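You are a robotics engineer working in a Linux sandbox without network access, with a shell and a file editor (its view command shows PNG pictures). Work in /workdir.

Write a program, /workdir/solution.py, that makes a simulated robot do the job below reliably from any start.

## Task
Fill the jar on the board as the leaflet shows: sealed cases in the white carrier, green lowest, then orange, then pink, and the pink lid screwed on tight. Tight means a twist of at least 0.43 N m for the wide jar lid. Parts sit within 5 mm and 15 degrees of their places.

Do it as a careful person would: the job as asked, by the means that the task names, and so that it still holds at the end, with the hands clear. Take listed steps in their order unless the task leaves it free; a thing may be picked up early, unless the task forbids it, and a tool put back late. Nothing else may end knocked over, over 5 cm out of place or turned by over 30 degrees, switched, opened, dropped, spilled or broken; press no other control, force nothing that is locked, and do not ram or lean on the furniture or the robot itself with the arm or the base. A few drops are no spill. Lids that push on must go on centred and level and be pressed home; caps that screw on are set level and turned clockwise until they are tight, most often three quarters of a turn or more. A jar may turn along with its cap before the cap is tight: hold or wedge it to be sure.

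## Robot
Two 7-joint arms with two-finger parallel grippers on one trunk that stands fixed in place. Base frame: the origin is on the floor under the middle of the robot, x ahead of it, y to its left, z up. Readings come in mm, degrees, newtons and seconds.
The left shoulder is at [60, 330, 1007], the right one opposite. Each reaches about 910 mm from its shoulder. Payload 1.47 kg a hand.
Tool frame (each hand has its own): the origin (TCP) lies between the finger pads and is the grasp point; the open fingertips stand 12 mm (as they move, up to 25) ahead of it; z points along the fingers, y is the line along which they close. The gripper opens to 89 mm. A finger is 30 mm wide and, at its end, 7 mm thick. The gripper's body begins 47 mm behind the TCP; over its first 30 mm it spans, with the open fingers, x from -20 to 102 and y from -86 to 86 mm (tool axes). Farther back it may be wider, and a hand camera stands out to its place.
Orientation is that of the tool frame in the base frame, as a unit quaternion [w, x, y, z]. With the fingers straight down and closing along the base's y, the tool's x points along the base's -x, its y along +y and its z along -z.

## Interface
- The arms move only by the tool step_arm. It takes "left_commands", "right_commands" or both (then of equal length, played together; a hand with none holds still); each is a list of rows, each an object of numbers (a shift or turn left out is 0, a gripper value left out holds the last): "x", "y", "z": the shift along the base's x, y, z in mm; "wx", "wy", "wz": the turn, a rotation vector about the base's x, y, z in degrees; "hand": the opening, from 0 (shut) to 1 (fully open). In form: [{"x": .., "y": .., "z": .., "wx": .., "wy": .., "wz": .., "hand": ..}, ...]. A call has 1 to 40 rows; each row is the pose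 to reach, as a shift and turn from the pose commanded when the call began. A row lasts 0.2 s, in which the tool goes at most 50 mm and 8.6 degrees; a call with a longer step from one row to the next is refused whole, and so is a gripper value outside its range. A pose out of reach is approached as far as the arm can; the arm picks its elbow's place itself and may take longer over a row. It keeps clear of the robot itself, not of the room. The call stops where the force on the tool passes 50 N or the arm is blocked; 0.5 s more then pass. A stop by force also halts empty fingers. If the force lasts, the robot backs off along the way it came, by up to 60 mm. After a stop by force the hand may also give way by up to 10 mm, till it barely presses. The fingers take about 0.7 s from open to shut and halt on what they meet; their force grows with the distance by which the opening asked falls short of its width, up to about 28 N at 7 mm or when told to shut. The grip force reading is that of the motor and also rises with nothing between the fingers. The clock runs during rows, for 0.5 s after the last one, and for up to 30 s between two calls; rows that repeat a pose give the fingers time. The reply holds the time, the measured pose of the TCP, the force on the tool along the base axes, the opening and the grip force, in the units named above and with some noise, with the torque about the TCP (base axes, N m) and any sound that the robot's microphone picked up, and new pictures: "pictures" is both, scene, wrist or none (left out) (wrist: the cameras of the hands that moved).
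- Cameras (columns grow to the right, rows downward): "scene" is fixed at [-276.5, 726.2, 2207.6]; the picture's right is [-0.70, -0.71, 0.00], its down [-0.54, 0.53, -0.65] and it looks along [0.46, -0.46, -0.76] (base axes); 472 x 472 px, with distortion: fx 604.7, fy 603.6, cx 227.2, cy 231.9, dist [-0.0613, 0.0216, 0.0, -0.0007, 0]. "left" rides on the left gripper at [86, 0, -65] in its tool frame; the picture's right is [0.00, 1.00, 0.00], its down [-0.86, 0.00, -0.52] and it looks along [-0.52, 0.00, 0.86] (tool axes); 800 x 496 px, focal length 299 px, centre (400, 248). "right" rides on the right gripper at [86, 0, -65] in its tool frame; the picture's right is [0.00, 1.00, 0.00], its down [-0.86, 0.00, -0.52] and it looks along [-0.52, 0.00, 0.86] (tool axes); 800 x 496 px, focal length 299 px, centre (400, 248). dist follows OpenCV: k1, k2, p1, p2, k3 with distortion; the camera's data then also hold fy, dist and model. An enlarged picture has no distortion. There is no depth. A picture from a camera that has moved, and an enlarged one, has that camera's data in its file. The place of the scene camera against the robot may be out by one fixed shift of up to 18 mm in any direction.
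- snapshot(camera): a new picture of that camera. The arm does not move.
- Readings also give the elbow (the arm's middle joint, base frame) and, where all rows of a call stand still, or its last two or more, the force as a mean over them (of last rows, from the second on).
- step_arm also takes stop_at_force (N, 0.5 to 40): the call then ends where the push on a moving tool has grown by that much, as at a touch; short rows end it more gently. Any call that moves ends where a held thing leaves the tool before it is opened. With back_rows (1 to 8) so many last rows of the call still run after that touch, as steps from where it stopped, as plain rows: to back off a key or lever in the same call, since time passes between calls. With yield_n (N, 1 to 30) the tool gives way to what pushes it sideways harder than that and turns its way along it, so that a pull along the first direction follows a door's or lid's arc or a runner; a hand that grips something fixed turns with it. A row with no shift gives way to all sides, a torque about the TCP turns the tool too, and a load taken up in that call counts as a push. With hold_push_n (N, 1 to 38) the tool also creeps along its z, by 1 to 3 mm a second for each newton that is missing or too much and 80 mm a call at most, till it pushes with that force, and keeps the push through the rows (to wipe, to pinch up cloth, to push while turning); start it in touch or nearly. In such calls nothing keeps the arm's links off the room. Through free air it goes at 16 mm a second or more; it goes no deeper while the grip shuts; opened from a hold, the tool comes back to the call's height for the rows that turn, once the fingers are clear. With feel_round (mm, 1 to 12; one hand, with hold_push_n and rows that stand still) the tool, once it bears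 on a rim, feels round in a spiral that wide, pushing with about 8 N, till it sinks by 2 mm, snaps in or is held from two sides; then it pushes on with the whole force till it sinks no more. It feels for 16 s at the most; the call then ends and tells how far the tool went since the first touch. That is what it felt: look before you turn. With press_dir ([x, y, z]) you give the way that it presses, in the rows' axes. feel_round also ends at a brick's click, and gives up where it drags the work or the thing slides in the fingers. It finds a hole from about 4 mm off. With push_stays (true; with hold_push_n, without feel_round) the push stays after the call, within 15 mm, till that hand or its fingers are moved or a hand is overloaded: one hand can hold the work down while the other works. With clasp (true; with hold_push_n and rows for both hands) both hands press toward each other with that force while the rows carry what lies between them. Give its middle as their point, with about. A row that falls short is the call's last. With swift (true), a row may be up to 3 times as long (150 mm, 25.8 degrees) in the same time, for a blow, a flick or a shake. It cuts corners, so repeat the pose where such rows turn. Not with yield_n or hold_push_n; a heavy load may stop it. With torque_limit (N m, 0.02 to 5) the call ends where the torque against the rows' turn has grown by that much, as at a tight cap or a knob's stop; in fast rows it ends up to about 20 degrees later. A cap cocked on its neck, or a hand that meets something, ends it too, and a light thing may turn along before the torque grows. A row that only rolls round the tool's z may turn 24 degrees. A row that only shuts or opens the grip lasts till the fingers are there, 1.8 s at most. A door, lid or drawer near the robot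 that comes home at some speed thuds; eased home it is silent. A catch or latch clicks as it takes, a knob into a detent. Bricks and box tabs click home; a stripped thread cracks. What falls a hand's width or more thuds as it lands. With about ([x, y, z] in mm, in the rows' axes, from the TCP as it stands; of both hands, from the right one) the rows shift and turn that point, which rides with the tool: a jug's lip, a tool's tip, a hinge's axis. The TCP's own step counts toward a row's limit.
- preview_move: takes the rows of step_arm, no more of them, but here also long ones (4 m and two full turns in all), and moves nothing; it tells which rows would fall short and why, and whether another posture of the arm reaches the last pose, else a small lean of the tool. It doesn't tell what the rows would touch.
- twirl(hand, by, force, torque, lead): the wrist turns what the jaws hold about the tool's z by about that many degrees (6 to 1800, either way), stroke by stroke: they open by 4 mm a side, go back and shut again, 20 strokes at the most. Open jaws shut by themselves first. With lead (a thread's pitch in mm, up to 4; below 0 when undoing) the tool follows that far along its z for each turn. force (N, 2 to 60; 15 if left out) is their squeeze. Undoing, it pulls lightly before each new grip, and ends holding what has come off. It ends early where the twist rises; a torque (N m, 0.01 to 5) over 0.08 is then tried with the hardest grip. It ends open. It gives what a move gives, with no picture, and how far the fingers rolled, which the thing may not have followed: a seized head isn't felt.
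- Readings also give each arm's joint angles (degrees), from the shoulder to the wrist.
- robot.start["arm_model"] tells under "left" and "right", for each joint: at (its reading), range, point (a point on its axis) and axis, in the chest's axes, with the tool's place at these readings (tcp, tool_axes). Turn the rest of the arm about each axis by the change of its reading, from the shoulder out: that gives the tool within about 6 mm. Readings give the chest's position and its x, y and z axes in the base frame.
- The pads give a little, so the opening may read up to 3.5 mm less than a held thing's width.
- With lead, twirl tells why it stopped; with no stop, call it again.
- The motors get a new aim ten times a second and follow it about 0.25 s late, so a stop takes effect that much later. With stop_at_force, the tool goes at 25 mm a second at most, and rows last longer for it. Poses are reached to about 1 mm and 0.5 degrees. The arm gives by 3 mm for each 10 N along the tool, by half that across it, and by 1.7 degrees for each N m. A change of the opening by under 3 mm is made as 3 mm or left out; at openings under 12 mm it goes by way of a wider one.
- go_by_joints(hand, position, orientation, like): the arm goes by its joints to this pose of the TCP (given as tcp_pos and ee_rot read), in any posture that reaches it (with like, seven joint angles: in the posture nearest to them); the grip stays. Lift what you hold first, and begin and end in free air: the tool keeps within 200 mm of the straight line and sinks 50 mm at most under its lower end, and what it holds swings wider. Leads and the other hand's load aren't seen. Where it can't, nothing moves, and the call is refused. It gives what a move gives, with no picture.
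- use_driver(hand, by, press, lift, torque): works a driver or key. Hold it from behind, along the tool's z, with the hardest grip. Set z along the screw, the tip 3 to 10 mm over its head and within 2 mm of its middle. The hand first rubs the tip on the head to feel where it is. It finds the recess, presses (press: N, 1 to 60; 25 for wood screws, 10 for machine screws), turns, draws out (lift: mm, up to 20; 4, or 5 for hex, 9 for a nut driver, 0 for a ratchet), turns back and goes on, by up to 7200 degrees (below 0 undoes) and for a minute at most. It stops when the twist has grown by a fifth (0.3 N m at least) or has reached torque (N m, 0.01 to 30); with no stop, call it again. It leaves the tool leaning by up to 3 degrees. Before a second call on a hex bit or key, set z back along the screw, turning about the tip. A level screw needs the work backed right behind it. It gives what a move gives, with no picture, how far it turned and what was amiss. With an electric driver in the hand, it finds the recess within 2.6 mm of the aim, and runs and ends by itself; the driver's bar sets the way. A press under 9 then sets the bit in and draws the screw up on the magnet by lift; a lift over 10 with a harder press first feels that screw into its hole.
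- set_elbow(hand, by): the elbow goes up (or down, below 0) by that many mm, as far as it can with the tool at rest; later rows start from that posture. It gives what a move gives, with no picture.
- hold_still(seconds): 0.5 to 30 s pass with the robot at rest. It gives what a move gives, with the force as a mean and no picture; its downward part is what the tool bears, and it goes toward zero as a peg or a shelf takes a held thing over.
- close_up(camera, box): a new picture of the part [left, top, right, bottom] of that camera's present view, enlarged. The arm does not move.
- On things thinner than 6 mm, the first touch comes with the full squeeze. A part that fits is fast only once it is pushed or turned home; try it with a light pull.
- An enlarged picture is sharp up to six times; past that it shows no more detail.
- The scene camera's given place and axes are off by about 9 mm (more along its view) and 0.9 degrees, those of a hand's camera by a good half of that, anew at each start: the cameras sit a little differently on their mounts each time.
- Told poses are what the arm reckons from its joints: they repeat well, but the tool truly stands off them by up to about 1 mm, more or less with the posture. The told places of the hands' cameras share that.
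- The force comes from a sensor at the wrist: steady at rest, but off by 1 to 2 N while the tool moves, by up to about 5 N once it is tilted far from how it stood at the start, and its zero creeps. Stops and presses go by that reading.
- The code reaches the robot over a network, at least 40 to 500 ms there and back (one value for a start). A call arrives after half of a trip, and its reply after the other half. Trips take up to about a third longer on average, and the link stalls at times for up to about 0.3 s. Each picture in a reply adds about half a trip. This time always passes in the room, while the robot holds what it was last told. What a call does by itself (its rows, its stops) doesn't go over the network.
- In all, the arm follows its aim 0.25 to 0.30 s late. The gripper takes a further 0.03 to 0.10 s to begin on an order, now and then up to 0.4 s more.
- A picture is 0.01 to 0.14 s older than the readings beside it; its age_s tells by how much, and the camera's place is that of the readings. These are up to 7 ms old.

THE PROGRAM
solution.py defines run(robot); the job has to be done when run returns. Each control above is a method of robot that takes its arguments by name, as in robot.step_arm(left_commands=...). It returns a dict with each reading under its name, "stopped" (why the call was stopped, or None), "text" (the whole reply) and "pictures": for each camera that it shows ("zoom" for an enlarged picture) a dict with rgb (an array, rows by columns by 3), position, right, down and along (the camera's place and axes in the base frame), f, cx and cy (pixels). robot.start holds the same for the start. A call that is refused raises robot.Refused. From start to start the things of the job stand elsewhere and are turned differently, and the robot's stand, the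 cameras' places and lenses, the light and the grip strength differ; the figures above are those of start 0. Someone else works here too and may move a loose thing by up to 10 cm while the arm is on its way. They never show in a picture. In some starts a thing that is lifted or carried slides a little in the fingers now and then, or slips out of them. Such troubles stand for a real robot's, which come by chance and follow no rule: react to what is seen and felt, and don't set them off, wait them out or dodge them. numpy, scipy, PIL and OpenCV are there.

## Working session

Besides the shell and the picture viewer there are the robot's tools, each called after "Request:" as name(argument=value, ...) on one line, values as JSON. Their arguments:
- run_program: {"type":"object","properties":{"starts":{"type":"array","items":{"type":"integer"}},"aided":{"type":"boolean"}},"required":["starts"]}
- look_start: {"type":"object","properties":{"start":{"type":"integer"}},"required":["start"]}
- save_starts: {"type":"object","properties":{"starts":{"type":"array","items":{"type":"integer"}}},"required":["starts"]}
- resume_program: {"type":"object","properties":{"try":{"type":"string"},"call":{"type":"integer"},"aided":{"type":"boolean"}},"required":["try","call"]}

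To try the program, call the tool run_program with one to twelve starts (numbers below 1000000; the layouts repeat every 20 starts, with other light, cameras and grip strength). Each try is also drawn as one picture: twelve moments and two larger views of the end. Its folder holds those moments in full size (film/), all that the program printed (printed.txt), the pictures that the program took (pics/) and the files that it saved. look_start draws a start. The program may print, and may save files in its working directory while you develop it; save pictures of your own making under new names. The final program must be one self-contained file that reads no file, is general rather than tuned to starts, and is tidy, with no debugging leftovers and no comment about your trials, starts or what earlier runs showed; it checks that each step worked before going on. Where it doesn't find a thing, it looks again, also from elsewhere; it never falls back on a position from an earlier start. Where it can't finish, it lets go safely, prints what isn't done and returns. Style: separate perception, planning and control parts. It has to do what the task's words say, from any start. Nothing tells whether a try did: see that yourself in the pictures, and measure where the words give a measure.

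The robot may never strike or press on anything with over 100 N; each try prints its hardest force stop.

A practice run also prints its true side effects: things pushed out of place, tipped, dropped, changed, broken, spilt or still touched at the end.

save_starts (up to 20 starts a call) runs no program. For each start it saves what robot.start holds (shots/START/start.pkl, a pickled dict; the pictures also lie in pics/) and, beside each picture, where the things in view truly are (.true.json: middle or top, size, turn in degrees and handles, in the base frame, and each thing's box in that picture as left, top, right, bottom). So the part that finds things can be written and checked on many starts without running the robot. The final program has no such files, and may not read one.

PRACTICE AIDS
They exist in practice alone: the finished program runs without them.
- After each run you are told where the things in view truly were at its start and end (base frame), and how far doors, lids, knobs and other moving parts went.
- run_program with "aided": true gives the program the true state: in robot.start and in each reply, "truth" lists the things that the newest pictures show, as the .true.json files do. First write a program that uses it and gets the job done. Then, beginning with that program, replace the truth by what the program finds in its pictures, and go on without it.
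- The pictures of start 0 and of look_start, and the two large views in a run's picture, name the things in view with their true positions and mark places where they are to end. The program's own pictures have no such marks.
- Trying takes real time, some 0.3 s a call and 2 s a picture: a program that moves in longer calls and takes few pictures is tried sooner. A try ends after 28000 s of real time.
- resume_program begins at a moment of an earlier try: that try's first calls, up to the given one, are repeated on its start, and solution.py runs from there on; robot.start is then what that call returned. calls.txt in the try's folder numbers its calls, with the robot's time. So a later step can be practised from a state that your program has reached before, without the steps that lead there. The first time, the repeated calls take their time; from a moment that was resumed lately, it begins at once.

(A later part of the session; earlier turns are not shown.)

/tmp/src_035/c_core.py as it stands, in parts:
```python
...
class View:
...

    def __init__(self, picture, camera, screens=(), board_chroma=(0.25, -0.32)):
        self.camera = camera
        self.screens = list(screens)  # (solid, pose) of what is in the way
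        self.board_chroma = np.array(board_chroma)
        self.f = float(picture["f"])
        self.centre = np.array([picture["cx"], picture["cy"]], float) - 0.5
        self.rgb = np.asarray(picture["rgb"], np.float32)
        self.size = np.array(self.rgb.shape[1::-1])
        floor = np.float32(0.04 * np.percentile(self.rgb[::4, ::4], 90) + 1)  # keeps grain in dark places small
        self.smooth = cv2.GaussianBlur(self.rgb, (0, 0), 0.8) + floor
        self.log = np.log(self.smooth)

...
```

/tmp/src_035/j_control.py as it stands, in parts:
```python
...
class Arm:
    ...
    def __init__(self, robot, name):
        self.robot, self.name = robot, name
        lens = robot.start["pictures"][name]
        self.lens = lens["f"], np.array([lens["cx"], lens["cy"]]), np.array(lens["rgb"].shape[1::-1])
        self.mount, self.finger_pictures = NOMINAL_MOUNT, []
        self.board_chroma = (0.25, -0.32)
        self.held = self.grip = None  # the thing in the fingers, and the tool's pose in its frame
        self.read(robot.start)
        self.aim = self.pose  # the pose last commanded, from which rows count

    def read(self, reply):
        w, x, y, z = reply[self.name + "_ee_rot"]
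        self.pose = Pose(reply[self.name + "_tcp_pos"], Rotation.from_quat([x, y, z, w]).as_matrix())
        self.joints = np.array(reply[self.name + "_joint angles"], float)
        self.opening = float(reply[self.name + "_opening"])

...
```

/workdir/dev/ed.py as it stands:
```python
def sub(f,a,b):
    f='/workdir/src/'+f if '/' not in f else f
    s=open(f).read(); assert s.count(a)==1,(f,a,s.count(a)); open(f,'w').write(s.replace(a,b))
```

```bash
cd /workdir; cat src/i_plan.py
```

```text
# =====================================================================================
# Planning: grips and moves
# =====================================================================================

SIDES = {"left": 1, "right": -1}
STAND_OFF = 30.0      # from where the fingers go straight at a thing
HOVER = 165.0         # height of the TCP over the board in travel
RELEASE = 76.0        # lowest height of the TCP over a bay: below it the fingers' links meet the jar's rim
GRIP_INSET = 4.0      # the fingers hold a case this far behind its middle, to pass the carrier's pins
PRESS_OPENING = 12.5  # of the fingers when their tips turn a case
DRAG_RADIUS = 92.0    # how far from the carrier's axis a stray case is drawn


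def grip_at(part, tip, camera_side, pitch=0.0):
    """The tool in a part's frame: fingertips at `tip`, pitched about the line along which they close."""
    R = turn([0, 0, camera_side + 180]) @ DOWN @ turn([0, pitch, 0])
    return Pose(tip, R).backed(fingertip(part.width))


def overhang(part, grip):
    """How far a held part reaches beyond the TCP."""
    return grip.local(part.wires)[:, 2].max()


def upright(tool):
    """The tool at the same place, with its fingers straight down."""
    return Pose(tool.p, Pose(R=tool.R @ DOWN).levelled().R @ DOWN)


def slant(tool):
    """The angle between the fingers and straight down."""
    return 180.0 - tool.tilt


# Grips with which a case can go into a bay, best first, and those that only serve to lay it better.
BAY_GRIPS = [grip_at(CASE, [-GRIP_INSET, 0, CASE_HEIGHT / 2 - depth], side, pitch)
             for pitch in (0, 5, -5) for side in (0, 180) for depth in (10, 7)]
CASE_GRIPS = [grip_at(CASE, [0, 0, 0], side, pitch).backed(back)
              for back in (1, 4, 7) for side in range(0, 360, 90) for pitch in range(-180, 180, 15)]
CASE_SIDEWAYS = [turn(90 * heading(side)) for side in range(0, 360, 90)]
CASE_LAYS = [np.eye(3), DOWN] + CASE_SIDEWAYS
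KNOB_GRIPS = {kind: [grip_at(PARTS[kind], height * UP, side) for side in range(0, 360, 15)]
              for kind, height in (("carrier", CARRIER_HEIGHT - 17), ("lid", LID_SKIRT + 7))}
# Ways to pinch a case in a tight place: the turn that brings the pinched faces to y, and their flat stretch.
SIDE_FACE, BROAD_FACE = grid(span(10, 2), [0], span(6, 2)), grid(span(13, 2), [0], span(13, 2))
PINCHES = [(replace(CASE, width=width, opening=width + 4.5), turn(R), face)
           for width, R, face in ((CASE_WIDTH, (0, 0, 0), SIDE_FACE), (CASE_WIDTH, (0, 0, 90), SIDE_FACE),
                                  (CASE_HEIGHT, (90, 0, 0), BROAD_FACE))]


@dataclass
class Move:
    """An arm takes a thing with a grip and brings it to a pose."""
    arm: str
    thing: Thing
    grip: Pose
    goal: Pose
    bay: int = None


@dataclass
class Stroke:
    """An arm comes down from a hover, sets its fingertips on a case at the start and pushes it to the end."""
    arm: str
    opening: float
    hover: Pose
    start: Pose
    end: Pose


@functools.lru_cache(maxsize=None)
def hand_wires(opening):
    fingers = [solid.wires() for solid in finger_solids(opening)]
    return np.concatenate(fingers + [solid.wires(10) for solid in HAND_BODY])


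def pinches(case, obstacles, margin):
    """Grips on any part of a case with which the fingers miss the obstacle points, each with its merit."""
    shifts = span(22, 1.0)[:, None]
    for (part, flip, face), side, pitch in itertools.product(PINCHES, (0, 180), range(0, 360, 10)):
        R = turn([0, 0, side]) @ turn([0, pitch, 0])
        frame = case.pose * Pose(R=flip @ R)
        if slant(frame) > 60:
            continue
        x, y, z = frame.local(obstacles).T
        depth = np.full(len(shifts), 4.0 - fingertip(part.opening))
        for low, high in (solid.bounds for solid in finger_solids(part.opening)[:2]):
            beside = (np.abs(y) > low[1] - margin) & (np.abs(y) < high[1] + margin)
            ahead = np.where(np.abs(x[beside] - shifts) < high[0] + margin, z[beside], np.inf)
            depth = np.minimum(depth, ahead.min(1, initial=np.inf) - high[2] - margin)
        x, _, z = (face @ R).T
        area = 4.0 * ((np.abs(x - shifts) < 14) & (z < depth[:, None] + fingertip(part.opening) - 1.5)).sum(1)
        best = np.argmax(np.minimum(area, 160) - np.abs(shifts[:, 0]))
        if area[best] >= 24:
            grip = Pose(flip @ R @ [shifts[best, 0], 0, depth[best]], flip @ R)
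            yield min(area[best], 100) + 20 * margin - 0.5 * slant(frame), replace(case, part=part), grip


class Planner:
    def __init__(self, scene, chains):
        self.scene, self.chains = scene, chains
        self.failed = []  # (arm, pose of the tool) that could not be reached in spite of the plan
        self.columns = [(spindle([(65, -400), (65, 60)], 12), Pose(chain.shoulder)) for chain in chains.values()]

    def clear(self, tools, points, margin, but=None):
        """Whether points that ride with the tool keep clear of everything in all these poses."""
        obstacles = [(solid, self.scene.board) for solid in [TABLE, BOARD_SLAB, JAR_BODY] + CHOCKS + FITTINGS]
        things = [thing for thing in self.scene.loose + [self.scene.lid] if thing and thing is not but]
        obstacles += self.columns + [pair for thing in things for pair in self.scene.solids(thing)]
        cloud = np.concatenate([tool.apply(points) for tool in tools])
        return not any(solid.holds(where.local(cloud), margin).any() for solid, where in obstacles)

    def travel_height(self, hang):
        """The height of the TCP at which what hangs this far below it passes over the jar."""
        return self.scene.board.p[2] + max(HOVER, JAR_HEIGHT + 18 + hang)

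    def raised(self, arm, tool, hang=0.0, most_lean=14):
        """The tool at the height of travel, or None."""
        tool = tool.at_height(self.travel_height(hang))
        return self.chains[arm].leaned_in(tool, tool.backed(-hang).p, most_lean)

    def hover(self, arm, part, grip, pose, most_lean=14):
        """The upright tool over a part's pose, high enough to carry the part over the jar, or None."""
        tips = (pose * grip).backed(-fingertip(part.width))
        return self.raised(arm, upright(tips), overhang(part, grip), most_lean)

    def reaches(self, arm, tool, hover):
        """Whether the arm reaches both poses without unwinding its wrist between them."""
        if hover is None:
            return False
        low, high = self.chains[arm].solve(tool), self.chains[arm].solve(hover)
        return low is not None and abs(low[6] - high[6]) < 90

    @contextlib.contextmanager
    def trying(self, arm, tool):
        """If what is done within fails, this pose of the tool is shunned from then on."""
        try:
            yield
        except Exception:
            self.failed.append((arm, tool))
            raise

    def has_failed(self, arm, tool):
        return any(name == arm and tool.near(other, 30, 20) for name, other in self.failed)

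    def has_room(self, thing, tool, margin):
        """Whether the open fingers can go straight at a thing till the tool has this pose."""
        return self.clear(tool.backed(STAND_OFF).way_to(tool, 3), hand_wires(thing.part.opening), margin, but=thing)

    def can_take(self, arm, thing, grip, pose, margin=2.5):
        """Whether the arm can take the thing from this pose with this grip, or leave it there."""
        tool = pose * grip
        if slant(tool) > 62 or self.has_failed(arm, tool) or not self.has_room(thing, tool, margin):
            return False
        hover = self.hover(arm, thing.part, grip, pose)
        points = np.r_[hand_wires(thing.part.opening), grip.local(thing.part.wires)]
        return (self.reaches(arm, tool, hover)
                and self.clear([hover] + hover.way_to(tool.backed(STAND_OFF), 5)[:-1], points, margin, but=thing))

    def over_mouth(self, arm, part, grip, seat):
        """The tool when the part is just above the jar's rim, straight over its seat."""
        bottom = self.scene.board.p[2] + JAR_HEIGHT + 5
        above = seat.at_height(bottom - part.wires[:, 2].min())
        return self.chains[arm].leaned_in(above * grip, above.at_height(bottom).p, 6) or above * grip

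    def in_bay(self, grip, seat):
        """The tool when it lets a case go: at its seat, or as near as the jar's mouth allows."""
        tool = seat.shifted(0.7 * UP) * grip
        return tool.at_height(max(tool.p[2], self.scene.board.p[2] + RELEASE))

    def can_fill(self, arm, grip, seat):
        return self.reaches(arm, self.in_bay(grip, seat), self.hover(arm, CASE, grip, seat, 10))

    def suits_bay(self, grip):
        """Whether a case that is held like this can go in without the fingers meeting the carrier."""
        tip = grip.backed(-fingertip(CASE_WIDTH)).p
        return slant(grip) < 8 and abs(tip[0] + GRIP_INSET + 0.5) < 3 and tip[2] < CASE_HEIGHT / 2 - 3.5

    def packing(self, cases, poses, bays, arms, layer):
        """A move that takes one of the cases from its pose straight into one of the bays, or None."""
        fills = functools.lru_cache(None)(lambda arm, grip, bay: self.can_fill(arm, grip, self.scene.seat(layer, bay)))
        for grips, margin in ((BAY_GRIPS[:4], 5.0), (BAY_GRIPS, 2.5)):
            for arm, grip, (case, pose) in itertools.product(arms, grips, zip(cases, poses)):
                open_bays = [bay for bay in bays if fills(arm, grip, bay)]
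                if open_bays and self.can_take(arm, case, grip, pose, margin):
                    return Move(arm, case, grip, self.scene.seat(layer, open_bays[0]), open_bays[0])
        return None

    def free_spots(self, thing):
        """Places on the board with room round them for the thing, those in front of the jar first."""
        room = thing.part.footprint + 12
        spots = grid(np.arange(BOARD_X[0] + room, BOARD_X[1] - room, 20), span(BOARD_Y[1] - room - 10, 20), [0])
        disc = grid(span(room, 6), span(room, 6), [6])
        disc = disc[np.linalg.norm(disc[:, :2], axis=1) <= room]
        for spot in sorted(spots, key=lambda spot: np.linalg.norm(spot - [-140, 0, 0])):
            place = self.scene.board.apply(spot)
            if np.linalg.norm(spot) > JAR_RADIUS + 65 and self.clear([Pose(place)], disc, 3, but=thing):
                yield place

    def places(self, thing, turns, spots):
        """Poses in which the thing, turned by one of the turns, would lie on one of so many free spots."""
        for place in itertools.islice(self.free_spots(thing), spots):
            for R, yaw in itertools.product(turns, range(0, 360, 30)):
                height = -(thing.part.solids[0].corners @ R.T)[:, 2].min()
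                yield Pose(place + height * UP, turn([0, 0, yaw]) @ R)

    def rests(self, arm, thing, grip, turns, spots=4):
        """Those of the places in which the arm can leave the thing."""
        return (pose for pose in self.places(thing, turns, spots) if self.can_take(arm, thing, grip, pose))

    def laying(self, case, pose, turns, arms, good):
        """A move that takes a case from a pose and lays it, turned by one of the turns, in a good one; or None."""
        worst = {grip: max(slant(pose * grip), min(slant(Pose(R=R) * grip) for R in turns)) for grip in CASE_GRIPS}
        grips = sorted((grip for grip in CASE_GRIPS if worst[grip] < 62), key=lambda grip: round(worst[grip] / 10))
        moves = (Move(arm, case, grip, rest) for grip, arm in itertools.product(grips, arms)
                 if self.can_take(arm, case, grip, pose) for rest in self.rests(arm, case, grip, turns))
        return next((move for move in itertools.islice(moves, 40) if good(case, move.goal)), None)

    def case_move(self, cases, layer, arms):
        """A move that packs one of the cases or else lays one so that fewer moves are left to do it; or None."""
        bays = [bay for bay in BAYS if (layer, bay) not in self.scene.packed]

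        def packing(case, pose):
            return self.packing([case], [pose], bays, arms, layer)

        def righting(case, pose):
            if pose.tilt > 125:
                return self.laying(case, pose, CASE_SIDEWAYS, arms, righting)
            return self.laying(case, pose, [np.eye(3)], arms, packing)

        def moving(case, pose):
            return self.laying(case, pose, [max(CASE_LAYS, key=lambda R: R[2] @ pose.R[2])], arms, righting)

        if not any(self.can_fill(arm, grip, self.scene.seat(layer, bay))
                   for arm, grip, bay in itertools.product(arms, BAY_GRIPS, bays)):
            return None
        move = self.packing(cases, [case.pose for case in cases], bays, arms, layer)
        for way, case in itertools.product((righting, moving), cases):
            move = move or way(case, case.pose)
        return move

    def knob_grips(self, thing, arms):
        """Arms, grips on a thing's knob and leans allowed over the jar, the best first."""
        for most_lean, arm in itertools.product((0, 6), arms):
            homeward = unit((self.chains[arm].shoulder - thing.pose.p) * [1, 1, 0])
            for grip in sorted(KNOB_GRIPS[thing.kind], key=lambda grip: -(thing.pose * grip).R[:, 0] @ homeward):
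                yield arm, grip, most_lean

    def knob_move(self, thing, goals, arms):
        """A move that brings the loose carrier or lid to one of the goals at the jar, or None."""
        for arm, grip, most_lean in self.knob_grips(thing, arms):
            if self.can_take(arm, thing, grip, thing.pose, 4.0):
                for goal in sorted(goals, key=lambda goal: abs(wrap(goal.yaw - thing.pose.yaw))):
                    if self.reaches(arm, goal * grip, self.hover(arm, thing.part, grip, goal, most_lean)):
                        return Move(arm, thing, grip, goal)
        return None

    def holds(self, thing, arms):
        """Moves that take the carrier or the lid where it is at the jar, and leave it there."""
        for arm, grip, most_lean in self.knob_grips(thing, arms):
            tool, hover = thing.pose * grip, self.hover(arm, thing.part, grip, thing.pose, most_lean)
            if self.reaches(arm, tool, hover) and not self.has_failed(arm, tool):
                yield Move(arm, thing, grip, thing.pose)

    def lifting(self, focus, arms):
        """A move that stands the carrier on the board with room beside it toward a point of it, or None."""
        carrier, outward = self.scene.carrier, unit(focus * [1, 1, 0])
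        holds = list(itertools.islice(self.holds(carrier, arms), 12))

        def merit(rest):
            beside = rest.apply(DRAG_RADIUS * outward + 25 * UP)
            return (self.scene.off_board(beside) < -30, rest.R @ outward @ unit(rest.p - self.scene.board.p) > -0.1,
                    self.clear([Pose(beside)], CASE.wires, 14))

        rests = sorted(self.places(carrier, [np.eye(3)], 8), key=merit, reverse=True)
        for rest, move in itertools.product(rests, holds):
            if self.can_take(move.arm, carrier, move.grip, rest):
                return replace(move, goal=rest)
        return None

    def way_in(self, move):
        """The tool's poses on its way to a case on the carrier: over it, over the entry, at the entry, at the case."""
        tool, hover = move.thing.pose * move.grip, self.hover(move.arm, move.thing.part, move.grip, move.thing.pose)
        entry = tool.backed(3 * STAND_OFF)
        return hover and [hover, entry.at_height(max(entry.p[2], hover.p[2])), entry, tool]

    def can_unpack(self, move):
        """Whether the fingers get in to a case on the carrier, and out again with it."""
        way = self.way_in(move)
        if way is None or self.has_failed(move.arm, way[-1]):
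            return False
        tools = [pose for a, b in zip(way, way[1:]) for pose in a.way_to(b, 10)]
        return (all(self.reaches(move.arm, pose, way[0]) for pose in way[1:])
                and self.clear(tools, move.grip.local(CASE.wires), -3.0)
                and self.clear(tools[:-4], hand_wires(move.thing.part.opening), 1.0)
                and self.clear(tools[-4:], hand_wires(move.thing.part.opening), -0.5))

    def unpacking(self, case, carrier, arms):
        """A move that takes a case off the carrier, which stands on the board, and lays it down; or None."""
        floor = carrier.pose.apply(grid(span(90, 3), span(90, 3), [CARRIER_FLOOR]))
        points = np.concatenate([floor] + [at.apply(solid.wires(2.5)) for solid, at in self.scene.solids(carrier)])
        points = points[np.linalg.norm(points - case.pose.p, axis=1) < 65]
        options = [option for margin in (2.5, 1.5, 0.7, 0.0) for option in pinches(case, points, margin)]
        for (_, thing, grip), arm in itertools.product(sorted(options, key=lambda option: -option[0]), arms):
            if self.can_unpack(Move(arm, thing, grip, thing.pose)):
                turns = sorted(CASE_LAYS, key=lambda R: slant(Pose(R=R) * grip))[:2]
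                for rest in self.rests(arm, thing, grip, turns):
                    return Move(arm, thing, grip, rest)
        return None

    def stroke(self, arms, opening, ends, margin, but=None):
        """The first stroke between a pair of the fingertips' poses that one of the arms can make, or None."""
        for tips, arm in itertools.product(ends, arms):
            start, end = (tip.backed(fingertip(opening)) for tip in tips)
            if self.has_failed(arm, start) or not self.clear([start], hand_wires(opening), margin, but):
                continue
            hover = self.raised(arm, start, most_lean=0)
            if self.reaches(arm, start, hover) and self.reaches(arm, end, hover):
                tools = hover.way_to(start, 10) + start.way_to(end, 8) + end.backed(STAND_OFF).way_to(hover, 5)
                if self.clear(tools, hand_wires(opening), margin, but):
                    return Stroke(arm, opening, hover, start, end)
        return None

    def straightening(self, carrier, place, arms):
        """A stroke that brings a crooked case to its seat, or None."""
        seat, lying = case_seat(*place), self.scene.packed[place]
        error = wrap(lying.yaw - seat.yaw)
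        start = carrier.pose * Pose.level(lying.at_height(seat.p[2]).p, seat.yaw + error / 2)
        end = carrier.pose * Pose.level(seat.p, seat.yaw - error / 2)
        tips = [Pose(CASE_HEIGHT / 2 * UP, turn([0, 0, side]) @ DOWN) for side in (180, 0)]
        return self.stroke(arms, PRESS_OPENING, [(start * tip, end * tip) for tip in tips], 3.0, but=carrier)

    def dragging(self, case, carrier, arms):
        """A stroke that draws a case out between two bays of the carrier and onto the board, or None."""
        corners = case.pose.apply(CASE_BODY.corners)
        top = corners[corners[:, 2] > corners[:, 2].max() - 1.5].mean(0)
        side = bearing(case.pose.p - carrier.pose.p)
        gap = side - wrap(side - carrier.pose.yaw - 60, 120)
        shift = (carrier.pose.p + DRAG_RADIUS * heading(gap) - case.pose.p) * [1, 1, 0]
        aside = np.clip((carrier.pose.p - top) @ heading(gap + 90), -12, 12) * heading(gap + 90)
        tips = [Pose(top + out * heading(gap) + share * aside, turn([0, 0, gap + swivel]) @ DOWN)
                for out in (4, 8, 12) for share in (0.3, 1) for swivel in (180, 0, 90, 270)]
        ends = [(tip, tip.shifted(shift)) for tip in tips]
        return self.stroke(arms, 0, ends, 2.5) or self.stroke(arms, 0, ends, 0.5)

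    def viewpoints(self, arm, point):
        """Poses of the tool from which its camera sees a point from four sides, in the order of the wrist's turn."""
        chain, poses = self.chains[arm], []
        for side in range(0, 360, 90):
            tool = Pose(point + 20 * heading(side), turn([0, 0, side + 180]) @ DOWN)
            poses.append(self.raised(arm, tool, most_lean=20))
        return sorted(filter(None, poses), key=lambda pose: chain.solve(pose)[6])

    def route(self, arm, joints, goal, points):
        """Poses with their joint angles by which the arm gets to a goal through free air, or None."""
        chain = self.chains[arm]
        start, end = chain.forward(joints)[0], chain.solve(goal)
        if end is None:
            return None

        def free(a, b):
            return self.clear(chain.between(a, b, 24), points, 5.0)

        if free(joints, end):
            return [(goal, end)]
        for back, rise in ((60, 40), (120, 100), (200, 200)):
            middle = chain.solve(goal.shifted((start.p - goal.p) / 2 + [-back, 0, rise]))
            if middle is not None:
                for roll in ((joints[6] + end[6]) / 2, joints[6], end[6]):
                    via = np.r_[middle[:6], roll]
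                    if free(joints, via) and free(via, end):
                        return [(chain.forward(via)[0], via), (goal, end)]
        return None
```

```bash
cd /workdir; sed -n 1,300p src/k_job.py
```

```text
# =====================================================================================
# The job
# =====================================================================================

# Places for the left hand, mirrored for the right: to look for the board, and to wait.
FIRST_LOOKOUTS = [(330, 170, 1100), (450, 170, 1130), (400, 280, 1080)]
PARKING = (280, 390, 1280)
# Places over the board to look from: arm, x and y in the board's frame, turn of the hand against the arm.
LOOKOUTS = [("left", (-50, 130), 25), ("right", (-50, -130), 25), ("right", (-90, -250), 90),
            ("left", (-90, 250), 90), ("left", (-20, 60), 160), ("right", (-60, -60), 160)]
# How often each step may be taken, and how many searches may be in vain, till one more case is packed.
TRIES = {"survey": 3, "recover": 14, "place_carrier": 8, "pack_case": 12, "lift_carrier": 3, "take_off_stray": 6,
         "set_right": 7, "centre_carrier": 2, "close_jar": 5}
VAIN_SEARCHES = 3


class Job:
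    def __init__(self, robot):
        start = robot.start
        chest = Pose(start["chest position"], np.transpose(start["chest axes"]))
        self.chains = {name: Chain(start["arm_model"][name], chest) for name in SIDES}
        self.arms = {name: Arm(robot, name) for name in SIDES}
        self.arm = self.arms["right"]  # the one at work; the other is parked
        self.scene = Scene()
        self.planner = Planner(self.scene, self.chains)
        self.tried = collections.Counter()
        self.surveyed = self.tight = self.troubled = False

    # ---- Getting about ---------------------------------------------------------------

    def travel(self, arm, goal):
        points = hand_wires(round(arm.opening))
        if arm.held:
            points = np.r_[points, arm.grip.local(arm.held.part.wires)]
        route = goal and self.planner.route(arm.name, arm.joints, goal, points)
        if not route:
            raise Trouble(f"the {arm.name} arm has no free way")
        for pose, joints in route:
            try:
                arm.swing(pose, joints)
            except Refused:
                for waypoint in self.chains[arm.name].between(arm.joints, joints, 6) + [pose]:
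                    arm.glide(waypoint)

    def downward(self, arm, place, swivel, pitch=0.0):
        """The tool pointing down at a place, swivelled outward from the line of its arm."""
        yaw = bearing(place - self.chains[arm.name].shoulder) + SIDES[arm.name] * swivel
        return Pose(place, turn([0, 0, yaw]) @ DOWN @ turn([0, pitch, 0]))

    def park(self, arm):
        goal = self.downward(arm, np.multiply(PARKING, [1, SIDES[arm.name], 1]), 60)
        if not arm.aim.near(goal, 10, 10):
            self.travel(arm, goal)

    def send(self, name, goal, opening):
        """Put an arm to work at or near a pose in free air, with the other one parked."""
        for arm in self.arms.values():
            if arm.name != name:
                self.park(arm)
        self.arm = self.arms[name]
        if goal is None or not self.arm.aim.near(goal, 30, 25):
            self.travel(self.arm, goal)
        self.arm.set_opening(opening)

    def hover_for(self, move):
        """Send the arm of a move over its thing; returns that pose."""
        if move is None:
            raise Trouble("no way was found to reach the jar")
        hover = self.planner.hover(move.arm, move.thing.part, move.grip, move.thing.pose)
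        with self.planner.trying(move.arm, move.thing.pose * move.grip):
            self.send(move.arm, hover, move.thing.part.opening)
        return hover

    def hover_over(self, thing):
        """Send an arm to where its camera sees a thing from near by."""
        self.scene.forget(thing)  # till it is seen again
        for name in self.arm_order():
            for pose in self.planner.viewpoints(name, thing.pose.p):
                return self.send(name, pose, thing.part.opening)
        raise Trouble(f"the {thing.name} is out of reach")

    def arm_order(self):
        return sorted(SIDES, key=lambda name: name != self.arm.name)

    def hold_of(self, thing):
        """The best move that takes the carrier or the lid by its knob where it stands, or None."""
        return next(self.planner.holds(thing, self.arm_order()), None)

    def rise(self):
        """Go straight up to the height of travel."""
        arm = self.arm
        hang = overhang(arm.held.part, arm.grip) if arm.held else 0.0
        height = self.planner.travel_height(hang)
        if arm.aim.p[2] < height - 5:
            clear = arm.aim.backed(min(STAND_OFF, height - arm.aim.p[2] - 5))
            top = self.planner.raised(arm.name, upright(clear) if slant(clear) > 8 else clear, hang)
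            arm.glide(clear, top or clear.at_height(height))

    # ---- Looking ---------------------------------------------------------------------

    def find_board(self):
        for place in FIRST_LOOKOUTS:
            for arm in sorted(self.arms.values(), key=lambda arm: abs(arm.pose.p[1])):
                goal = self.downward(arm, np.multiply(place, [1, SIDES[arm.name], 1]), 30)
                arm.swing(goal, self.chains[arm.name].solve(goal))
                arm.set_opening(FULL_OPENING)
            fit = find_board([arm.look() for arm in self.arms.values()])
            if fit.support > FAINT:
                return fit.pose
        raise Trouble("the board with the jar was not found")

    def look_out(self, name, place, swivel):
        goal = self.downward(self.arms[name], self.scene.board.apply([*place, 250]), swivel, 12)
        self.send(name, self.chains[name].leaned_in(goal, goal.p, 24), FULL_OPENING)
        view = self.arm.look()
        view.board_chroma = self.arm.board_chroma = board_chroma(view, self.scene.board)
        return view

    def survey(self):
        """Find the board, then the jar closely from two sides, and all that lies about."""
        self.scene.board = self.find_board()
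        wide, close = [], []
        for lookout in LOOKOUTS[:2]:
            wide.append(self.look_out(*lookout))
            close.append(self.arm.look_at(self.scene.board.apply(45 * UP), 95))
        fit = fit_jar(close, fit_jar(wide, self.scene.board, (5, 5, 5, 0, 0, 1)).pose)
        if fit.support < FAINT:
            raise Trouble("the jar was not seen clearly")
        self.scene.board = fit.pose
        for view in wide:
            self.scene.update(view)
        self.surveyed = True

    def search(self, kind):
        """The loose things of a kind; where none is known, they are looked for from place after place."""
        for lookout in LOOKOUTS:
            if not self.scene.lying(kind):
                self.scene.update(self.look_out(*lookout))
                self.scene.margin = 150.0
        if not self.scene.lying(kind):
            self.tried["search"] += 1
            if kind in LAYERS and self.tried["search"] == 1:  # it may be hidden in the jar
                self.scene.stray = np.zeros(3)
            raise Trouble(f"no {Thing(kind, None).name} was found")
        return sorted(self.scene.lying(kind), key=lambda thing: np.linalg.norm(thing.pose.p - self.arm.pose.p))

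    def gauge_grip(self, view):
        """See anew how the thing sits in the fingers, if it shows clearly; returns whether it did."""
        arm = self.arm
        fit = find_held(view.within(arm.pose), self.scene.model(arm.held.kind), arm.grip.inverse())
        if fit.support > SURE:
            arm.grip, arm.held.pose = fit.pose.inverse(), arm.pose * fit.pose
        return fit.support > SURE

    def gauge_jar(self, view):
        """See anew where the jar stands, if enough of it shows; returns whether it did."""
        fit = fit_jar([view], self.scene.board, (3, 3, 1, 0, 0, 1))
        if fit.support > FAINT:
            self.scene.board = fit.pose
        return fit.support > FAINT

    def gauge_carrier(self, views, carrier, play=2.5):
        model = self.scene.model("carrier")
        fit = model.fit(views, carrier.pose, (play, play, 0.7, 0, 0, 4), WIDE_REACHES if play > 3 else FAIR_REACHES)
        if fit.support < LIKELY:
            self.scene.forget(carrier)
            raise Trouble("the carrier is not seen where it was")
        carrier.pose = fit.pose

    def gauge_lid(self):
        """See how the lid sits on the jar; returns its pose in the board's frame."""
        board = self.scene.board
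        fit = find_lid_on_jar(self.arm.look_at(board.apply(JAR_HEIGHT * UP), 80).within(board))
        if fit.support < LIKELY:
            raise Trouble("the lid is not seen on the jar")
        self.scene.lid = Thing("lid", board * fit.pose)
        return fit.pose

    def inspect(self, carrier, filled=None):
        """See, from over it, how the carrier stands and how its topmost cases lie."""
        view = self.arm.look_at(carrier.middle, 66)
        self.gauge_carrier([view], carrier, 2.5 if self.scene.carrier else 6.0)
        self.scene.read_bays(view, carrier, filled)

    def look_for_stray(self, carrier):
        """Look at the carrier from all round; returns the case that lies amiss on it, or None."""
        views = []
        for pose in self.planner.viewpoints(self.arm.name, carrier.pose.p):
            self.travel(self.arm, pose)
            views.append(self.arm.look_at(carrier.middle, 75))
        if len(views) < 2:
            raise Trouble("the carrier can't be seen from all round")
        self.gauge_carrier(views, carrier)
        return self.scene.read_stray(views, carrier)

    def look_into_jar(self):
        scene = self.scene
        self.hover_for(self.hold_of(Thing("carrier", scene.board * CARRIER_SEATS[0])))
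        view = self.arm.look_at(scene.board.apply(60 * UP), 85)
        scene.read_jar(view)
        if scene.carrier and not scene.lid:
            self.gauge_jar(view.behind(scene.solids(scene.carrier)))
        elif not scene.lid and not self.gauge_jar(view):
            self.surveyed = False
            raise Trouble("the jar is not seen where it was")

    # ---- Taking and leaving ----------------------------------------------------------

    def approach(self, kind, plan):
        """Hover over a thing of this kind that was just seen to be there; returns the move planned for it."""
        things, confirmed = self.search(kind), False
        for _ in range(4):
            move = plan(things)
            thing = move.thing if move else things[0]
            if move:
                hover = self.hover_for(move)
                if confirmed:
                    return move, hover
            elif confirmed:
                self.scene.forget(thing)
                raise Trouble(f"no way was found to take the {thing.name}")
            else:
                self.hover_over(thing)
            self.scene.update(self.arm.look(), within=260, expected=thing)
            confirmed = any(np.linalg.norm(seen.pose.p - thing.pose.p) < 30 for seen in self.scene.lying(kind))
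            if confirmed and kind in LAYERS:
                case = self.search(kind)[0]
                self.scene.update(self.arm.look_at(case.middle, 42), kinds=[kind], expected=case)
            things = self.search(kind)[:1]
        raise Trouble(f"the {things[0].name} is not seen in the same place twice")

    def close_in(self, move):
        """Go from just before a thing till it is between the fingers."""
        tool = move.thing.pose * move.grip
        with self.planner.trying(move.arm, tool):
            self.arm.glide(tool.backed(STAND_OFF - 12))
            if self.arm.feel(tool, 6) > 2.5:
                raise Trouble(f"the fingers met something on their way to the {move.thing.name}")

    def home_in(self, move):
        """Go from the hover to just before a loose thing, and see there how it lies."""
        arm, thing = self.arm, move.thing
        for _ in range(3):
            with self.planner.trying(arm.name, thing.pose * move.grip):
                arm.glide((thing.pose * move.grip).backed(STAND_OFF))
                view = arm.look_at(thing.middle, thing.part.radius + 8)
                fit = self.scene.model(thing.kind).fit([view], thing.pose, (3, 3, 3, 6, 6, 5))
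                if fit.support < SURE:
                    break
                believed, thing.pose = thing.pose, fit.pose.levelled() if fit.pose.tilt < 3.5 else fit.pose
                if (not self.planner.has_room(thing, thing.pose * move.grip, 0.5)
                        or move.bay is not None and sealed(view, thing.kind, thing.pose) < 0.05):
                    raise Trouble(f"the {thing.name} lies otherwise than it seemed")
            if thing.pose.near(believed, 3.5, 6):
                return
        raise Trouble(f"the {thing.name} is no longer where it was seen")

    def take(self, kind, plan):
        """Pick up a loose thing of this kind; returns the move planned for it."""
        move, hover = self.approach(kind, plan)
        self.scene.forget(move.thing)
        if not self.arm.aim.near(hover, 10, 5):
            self.arm.glide(hover)
        self.home_in(move)
        self.close_in(move)
        self.arm.seize(move.thing, move.grip)
        self.arm.glide(self.arm.aim.backed(STAND_OFF), hover)
        return move

    def bring(self, goal):
        """Carry the held thing till it hovers over a pose."""
        hover = self.planner.hover(self.arm.name, self.arm.held.part, self.arm.grip, goal)
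        self.travel(self.arm, hover)
        return hover

    def bring_to_jar(self, goal):
        """Carry the held carrier or lid to just over the jar's mouth; returns the goal as seen from there."""
        arm, seat = self.arm, self.scene.board.inverse() * goal
        self.bring(goal)
        view = arm.look_at(self.scene.board.apply(90 * UP), 100)
        if not self.gauge_grip(view) and arm.held.part is CARRIER:  # the lid is checked once it lies on the jar
            raise Trouble("the carrier has shifted in the fingers")
        self.gauge_jar(view.behind(self.scene.solids(arm.held)))
        arm.glide(self.planner.over_mouth(arm.name, arm.held.part, arm.grip, self.scene.board * seat))
        return self.scene.board * seat

    def let_go(self):
        """Open the fingers; returns the thing that they held."""
        thing = self.arm.release(self.arm.held.part.opening)
        if thing.part is CARRIER:
            self.scene.carrier_yaw = thing.pose.yaw
        return thing

    def lay_down(self, rest):
        """Leave the held thing on the board, where it will rest in this pose."""
        arm = self.arm
        hover = self.bring(rest)
        arm.glide((rest * arm.grip).backed(STAND_OFF))
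        self.gauge_grip(arm.look_at(arm.held.middle, arm.held.part.radius + 15))
        tool = rest * arm.grip
```

```bash
cd /workdir; sed -n 301,600p src/k_job.py
```

```text
        if arm.feel(tool.shifted(8 * UP), 4) < 2.5:
            arm.feel(tool.shifted(-1.5 * UP), 4)
        self.scene.loose.insert(0, self.let_go())
        arm.glide(arm.aim.backed(STAND_OFF), hover)

    def get_clear(self):
        """End with an empty hand, clear of everything."""
        arm = self.arm
        self.rise()
        if arm.held:
            rest = next(self.planner.rests(arm.name, arm.held, arm.grip, [np.eye(3)], 12), None)
            if rest is None:
                raise Trouble(f"there is no room to put the {arm.held.name} down")
            self.lay_down(rest)

    # ---- The carrier -----------------------------------------------------------------

    def place_carrier(self):
        seats = [self.scene.board * seat for seat in CARRIER_SEATS]
        move = self.take("carrier", lambda things: self.planner.knob_move(things[0], seats, self.arm_order()))
        self.stand_carrier(self.bring_to_jar(move.goal))

    def stand_carrier(self, seat):
        """Lower the held carrier onto the jar's floor and leave it there."""
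        if self.arm.feel((seat * self.arm.grip).shifted(-1.5 * UP), 4) > 6:
            raise Trouble("the carrier did not go down into the jar")
        self.leave_carrier()

    def put_carrier_back(self, seat):
        """Lower the held carrier again; if the jar came along with it, feel the jar back in between its chocks."""
        arm, tool = self.arm, seat * self.arm.grip
        arm.feel(tool.shifted(-1.5 * UP), 4)
        for _ in range(4):
            if arm.pose.p[2] > tool.p[2] + 2.5:
                arm.settle()
        self.leave_carrier()

    def leave_carrier(self):
        self.scene.carrier = self.let_go()
        self.rise()
        self.look_into_jar()

    def seize_carrier(self, move):
        """Take hold of the carrier in the jar; returns what the empty hand weighed."""
        self.hover_for(move)
        self.gauge_carrier([self.arm.look_at(move.thing.middle, 66)], move.thing)
        self.arm.glide((move.thing.pose * move.grip).backed(STAND_OFF))
        tare = self.arm.weigh()
        self.close_in(move)
        self.arm.seize(move.thing, move.grip)
        self.scene.carrier = None
        return tare

    def centre_carrier(self):
        self.seize_carrier(self.hold_of(self.scene.carrier))
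        arm, seat = self.arm, self.scene.best_stand(self.arm.held.pose)
        arm.glide(arm.aim.shifted(4 * UP), (seat * arm.grip).shifted(4 * UP))
        self.stand_carrier(seat)

    def lift_carrier(self):
        """Stand the carrier on the board, where the fingers can get at all that is on it."""
        scene = self.scene
        focus = scene.stray if scene.stray is not None else scene.packed[scene.to_set_right()[0]].p
        move = self.planner.lifting(focus, self.arm_order())
        heaviest = self.seize_carrier(move) + CARRIER_WEIGHT + CASE_WEIGHT * len(scene.packed) + 0.75 * JAR_WEIGHT
        arm, seat = self.arm, scene.carrier_seat(move.thing.pose)
        aside = (1.5 + 0.8 * self.tried["lift_carrier"]) * unit(focus * [-1, -1, 0])  # lest a case catch under the neck
        arm.glide(arm.aim.shifted(4 * UP), seat * Pose(aside + 5 * UP) * arm.grip)
        if arm.feel(arm.aim.shifted(JAR_HEIGHT * UP), 6) > 5 or scene.stray is not None and arm.weigh() > heaviest:
            self.put_carrier_back(seat)
            raise Trouble("the carrier does not come out of the jar")
        self.rise()
        self.lay_down(move.goal)

    # ---- The cases -------------------------------------------------------------------

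    def pack_case(self):
        """Put one case into a bay, or else lay it so that it can go in next."""
        scene, planner = self.scene, self.planner
        layer = scene.open_layer()
        colour = LAYERS[layer]
        move = self.take(colour, lambda cases: planner.case_move(cases, layer, self.arm_order()))
        if move.bay is None:
            self.lay_down(move.goal)
            return
        arm, hover = self.arm, self.bring(move.goal)
        view = arm.look_at(scene.carrier.pose.apply(55 * UP), 66)
        if not (self.gauge_grip(view) and planner.suits_bay(arm.grip)):
            raise Trouble(f"the {colour} case has shifted in the fingers")
        self.gauge_carrier([view.behind(scene.solids(arm.held))], scene.carrier)
        seat = scene.seat(layer, move.bay)
        mouth = planner.over_mouth(arm.name, CASE, arm.grip, seat)
        arm.glide(mouth)
        if arm.feel(planner.in_bay(arm.grip, seat), 4) > 5:
            raise Trouble(f"the {colour} case did not go down its bay")
        arm.release(CASE_WIDTH + 4.5)
        arm.glide(mouth, hover)
        self.inspect(scene.carrier, (layer, move.bay))
        if (layer, move.bay) not in scene.packed:
            raise Trouble(f"the {colour} case is not seen in its bay")
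        if scene.full():
            self.look_into_jar()

    def visit_carrier(self):
        """Inspect the carrier, which stands on the board; returns it."""
        carrier = self.search("carrier")[0]
        self.hover_for(self.hold_of(carrier))
        self.inspect(carrier)
        return carrier

    def unpack(self, move, carrier):
        """Take a case off the carrier and lay it on the board."""
        case, on_carrier = move.thing, carrier.pose.inverse() * move.thing.pose
        self.hover_for(move)
        arm = self.arm
        self.gauge_carrier([arm.look_at(carrier.middle, 75)], carrier)
        case.pose = carrier.pose * on_carrier
        hover, above, entry, tool = self.planner.way_in(move)
        with self.planner.trying(arm.name, tool):
            arm.glide(hover, above, entry)
            if arm.feel(tool, 3) > 2.5:
                arm.glide(entry)
                raise Trouble(f"the fingers met something on their way to the {case.name} on the carrier")
            arm.seize(case, move.grip)
            if arm.feel(entry, 6) > 2.5:
                arm.feel(tool, 3)
                arm.release(case.part.opening)
                arm.glide(entry)
                raise Trouble(f"the {case.name} is stuck on the carrier")
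        arm.glide(above, hover)
        self.lay_down(move.goal)
        self.scene.forget(case)
        self.scene.update(arm.look(), within=200, kinds=[case.kind])

    def push(self, stroke):
        """Push a case along with the fingertips on its top."""
        arm = self.arms[stroke.arm]
        with self.planner.trying(arm.name, stroke.start):
            self.send(arm.name, stroke.hover, stroke.opening)
            arm.glide(stroke.hover, stroke.start.backed(14))
            if arm.feel(stroke.start.backed(-6), 3) > 12:
                raise Trouble("the fingertips met something on their way to a case on the carrier")
        arm.rub(stroke.end.at_height(arm.aim.p[2]), 4)
        arm.glide(stroke.end.backed(STAND_OFF), stroke.hover)
        arm.set_opening(CASE.opening)

    def take_off_stray(self):
        """Draw a stray case off the carrier if it lies between two bays, or else pick it off."""
        carrier, arms = self.visit_carrier(), self.arm_order()
        stray = self.look_for_stray(carrier)
        if stray is None:
            return
        between = abs(wrap(bearing(self.scene.stray), 120)) > 35 and np.linalg.norm(self.scene.stray[:2]) < 50
        stroke = self.planner.dragging(stray, carrier, arms)
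        rather_draw = stroke and between and self.tried["take_off_stray"] % 3 != 0
        move = None if rather_draw else self.planner.unpacking(stray, carrier, arms)
        if move:
            self.unpack(move, carrier)
        elif stroke:
            self.push(stroke)
            self.scene.update(self.arm.look(), within=200, kinds=[stray.kind])
        else:
            raise Trouble(f"no way was found to take the stray {stray.name}")

    def set_right(self):
        """Push a crooked case to its seat or, where that does not serve, take it out of its bay."""
        scene, carrier = self.scene, self.visit_carrier()
        for place in scene.to_set_right()[:1]:
            stroke = self.planner.straightening(carrier, place, self.arm_order())
            if stroke and self.tried["set_right"] < TRIES["set_right"] - 1:
                self.push(stroke)
            else:
                case = Thing(LAYERS[place[0]], carrier.pose * scene.packed.pop(place))
                move = self.planner.unpacking(case, carrier, self.arm_order())
                if move:
                    self.unpack(move, carrier)
                else:
                    scene.packed[place] = carrier.pose.inverse() * case.pose
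            self.visit_carrier()

    # ---- The lid ---------------------------------------------------------------------

    def place_lid(self):
        """Set the lid on the jar's neck; returns the grip, in which the open fingers stay."""
        seats = [self.scene.board * Pose.level(LID_LOOSE * UP, yaw) for yaw in range(0, 360, 30)]
        move = self.take("lid", lambda things: self.planner.knob_move(things[0], seats, self.arm_order()))
        seat = self.bring_to_jar(move.goal)
        if abs(self.arm.feel((seat * self.arm.grip).shifted(-8 * UP), 5) - 8) > 4:
            raise Trouble("the lid did not go onto the jar's neck")
        self.scene.lid = self.let_go()
        return self.arm.grip

    def reach_for_lid(self):
        """Bring the open fingers to the knob of the lid on the jar; returns the grip."""
        move = self.hold_of(self.scene.lid)
        self.hover_for(move)
        self.arm.glide((move.thing.pose * move.grip).backed(STAND_OFF))
        self.close_in(move)
        return move.grip

    def close_jar(self):
        """Screw the lid on; if it sits askew or does not run down its thread, take it off again."""
        grip = self.reach_for_lid() if self.scene.lid else self.place_lid()
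        arm, before = self.arm, self.gauge_lid()
        if before.near(Pose(LID_LOOSE * UP), 6.5, 3):
            twist = arm.screw(540, 1.3 * LID_TIGHT, LID_PITCH)
            arm.set_opening(LID.opening)
            after = self.gauge_lid()
            if after.tilt < 1.5 and after.p[2] < max(before.p[2] - 1.5, LID_HOME + 1.5):
                self.tight = twist > 1.05 * LID_TIGHT
                self.rise()
                return
        arm.screw(-400, 1.0, LID_PITCH)
        if arm.opening < LID.width + 3:
            arm.seize(self.scene.lid, grip)
            self.scene.lid = None
        raise Trouble("the lid did not sit right on the jar")

    # ---- The whole -------------------------------------------------------------------

    def recover(self):
        scene = self.scene
        self.get_clear()
        self.look_into_jar()
        if scene.carrier and scene.unaccounted():
            self.look_for_stray(scene.carrier)

    def agenda(self):
        """The steps that the state of the work calls for. Only the last of them can't be done without."""
        scene = self.scene
        if not self.surveyed:
            return [self.survey]
        if self.troubled:
            return [self.recover]
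        if scene.lid:
            return [] if self.tight else [self.close_jar]
        amiss = [self.take_off_stray] if scene.stray is not None else []
        amiss += [self.set_right] if scene.to_set_right() else []
        if not scene.carrier:
            return amiss + [self.place_carrier]
        steps = [self.lift_carrier] if any(map(self.may_try, amiss)) else []
        if not scene.full():
            return steps + [self.pack_case]
        return steps + ([self.centre_carrier] if scene.off_centre() else []) + [self.close_jar]

    def may_try(self, step):
        return self.tried[step.__name__] < TRIES[step.__name__] and self.tried["search"] < VAIN_SEARCHES

    def attempt(self, step):
        try:
            step()
            self.troubled = False
        except (Trouble, ValueError, cv2.error) as trouble:  # the latter two where a picture gives too little to go on
            print(f"Trouble: {trouble}.")
            self.troubled = True

    def work(self):
        most_packed = 0
        while step := next(filter(self.may_try, self.agenda()), None):
            self.tried[step.__name__] += 1
            self.attempt(step)
            if len(self.scene.packed) > most_packed:
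                most_packed = len(self.scene.packed)
                self.tried.clear()

    def leave(self):
        if self.scene.board:
            self.get_clear()
            self.park(self.arm)

    def left_undone(self):
        scene = self.scene
        left = [] if scene.carrier else ["the carrier is not in the jar"]
        left += [f"{scene.missing(colour)} {colour} case(s) not packed" for colour in LAYERS if scene.missing(colour)]
        left += [f"a {LAYERS[layer]} case does not sit in its place" for layer, _ in scene.crooked(ALLOWED)]
        return left if self.tight else left + ["the lid is not screwed on tight"]


def run(robot):
    job = Job(robot)
    job.work()
    job.attempt(job.leave)
    left = job.left_undone()
    print(f"Not done: {'; '.join(left)}." if left else "Done: the jar is filled and its lid is tight.")
```

```bash
cd /workdir; python3 - <<'P'
exec(open('/workdir/dev/ed.py').read())
sub('c_core.py', """# =====================================================================================


class View:""", """# =====================================================================================

BOARD_CHROMA = (0.25, -0.32)  # (log red/green, log blue/green) of the board, till a camera has measured it


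class View:""")
sub('c_core.py', "board_chroma=(0.25, -0.32)", "board_chroma=BOARD_CHROMA")
sub('j_control.py', "self.board_chroma = (0.25, -0.32)", "self.board_chroma = BOARD_CHROMA")
P
./build.sh final; awk 'length>120' solution.py | wc -l; python3 -c "import ast;ast.parse(open('solution.py').read())"; python3 -m pyflakes solution.py 2>&1 | head; grep -n -i "open(\|pickle\|debug\|trial\|start 0" solution.py; cp -r src /tmp/src_036; cp solution.py /tmp/solution_036.py
```

```text
2317 lines
0
python3.13: No module named pyflakes
```

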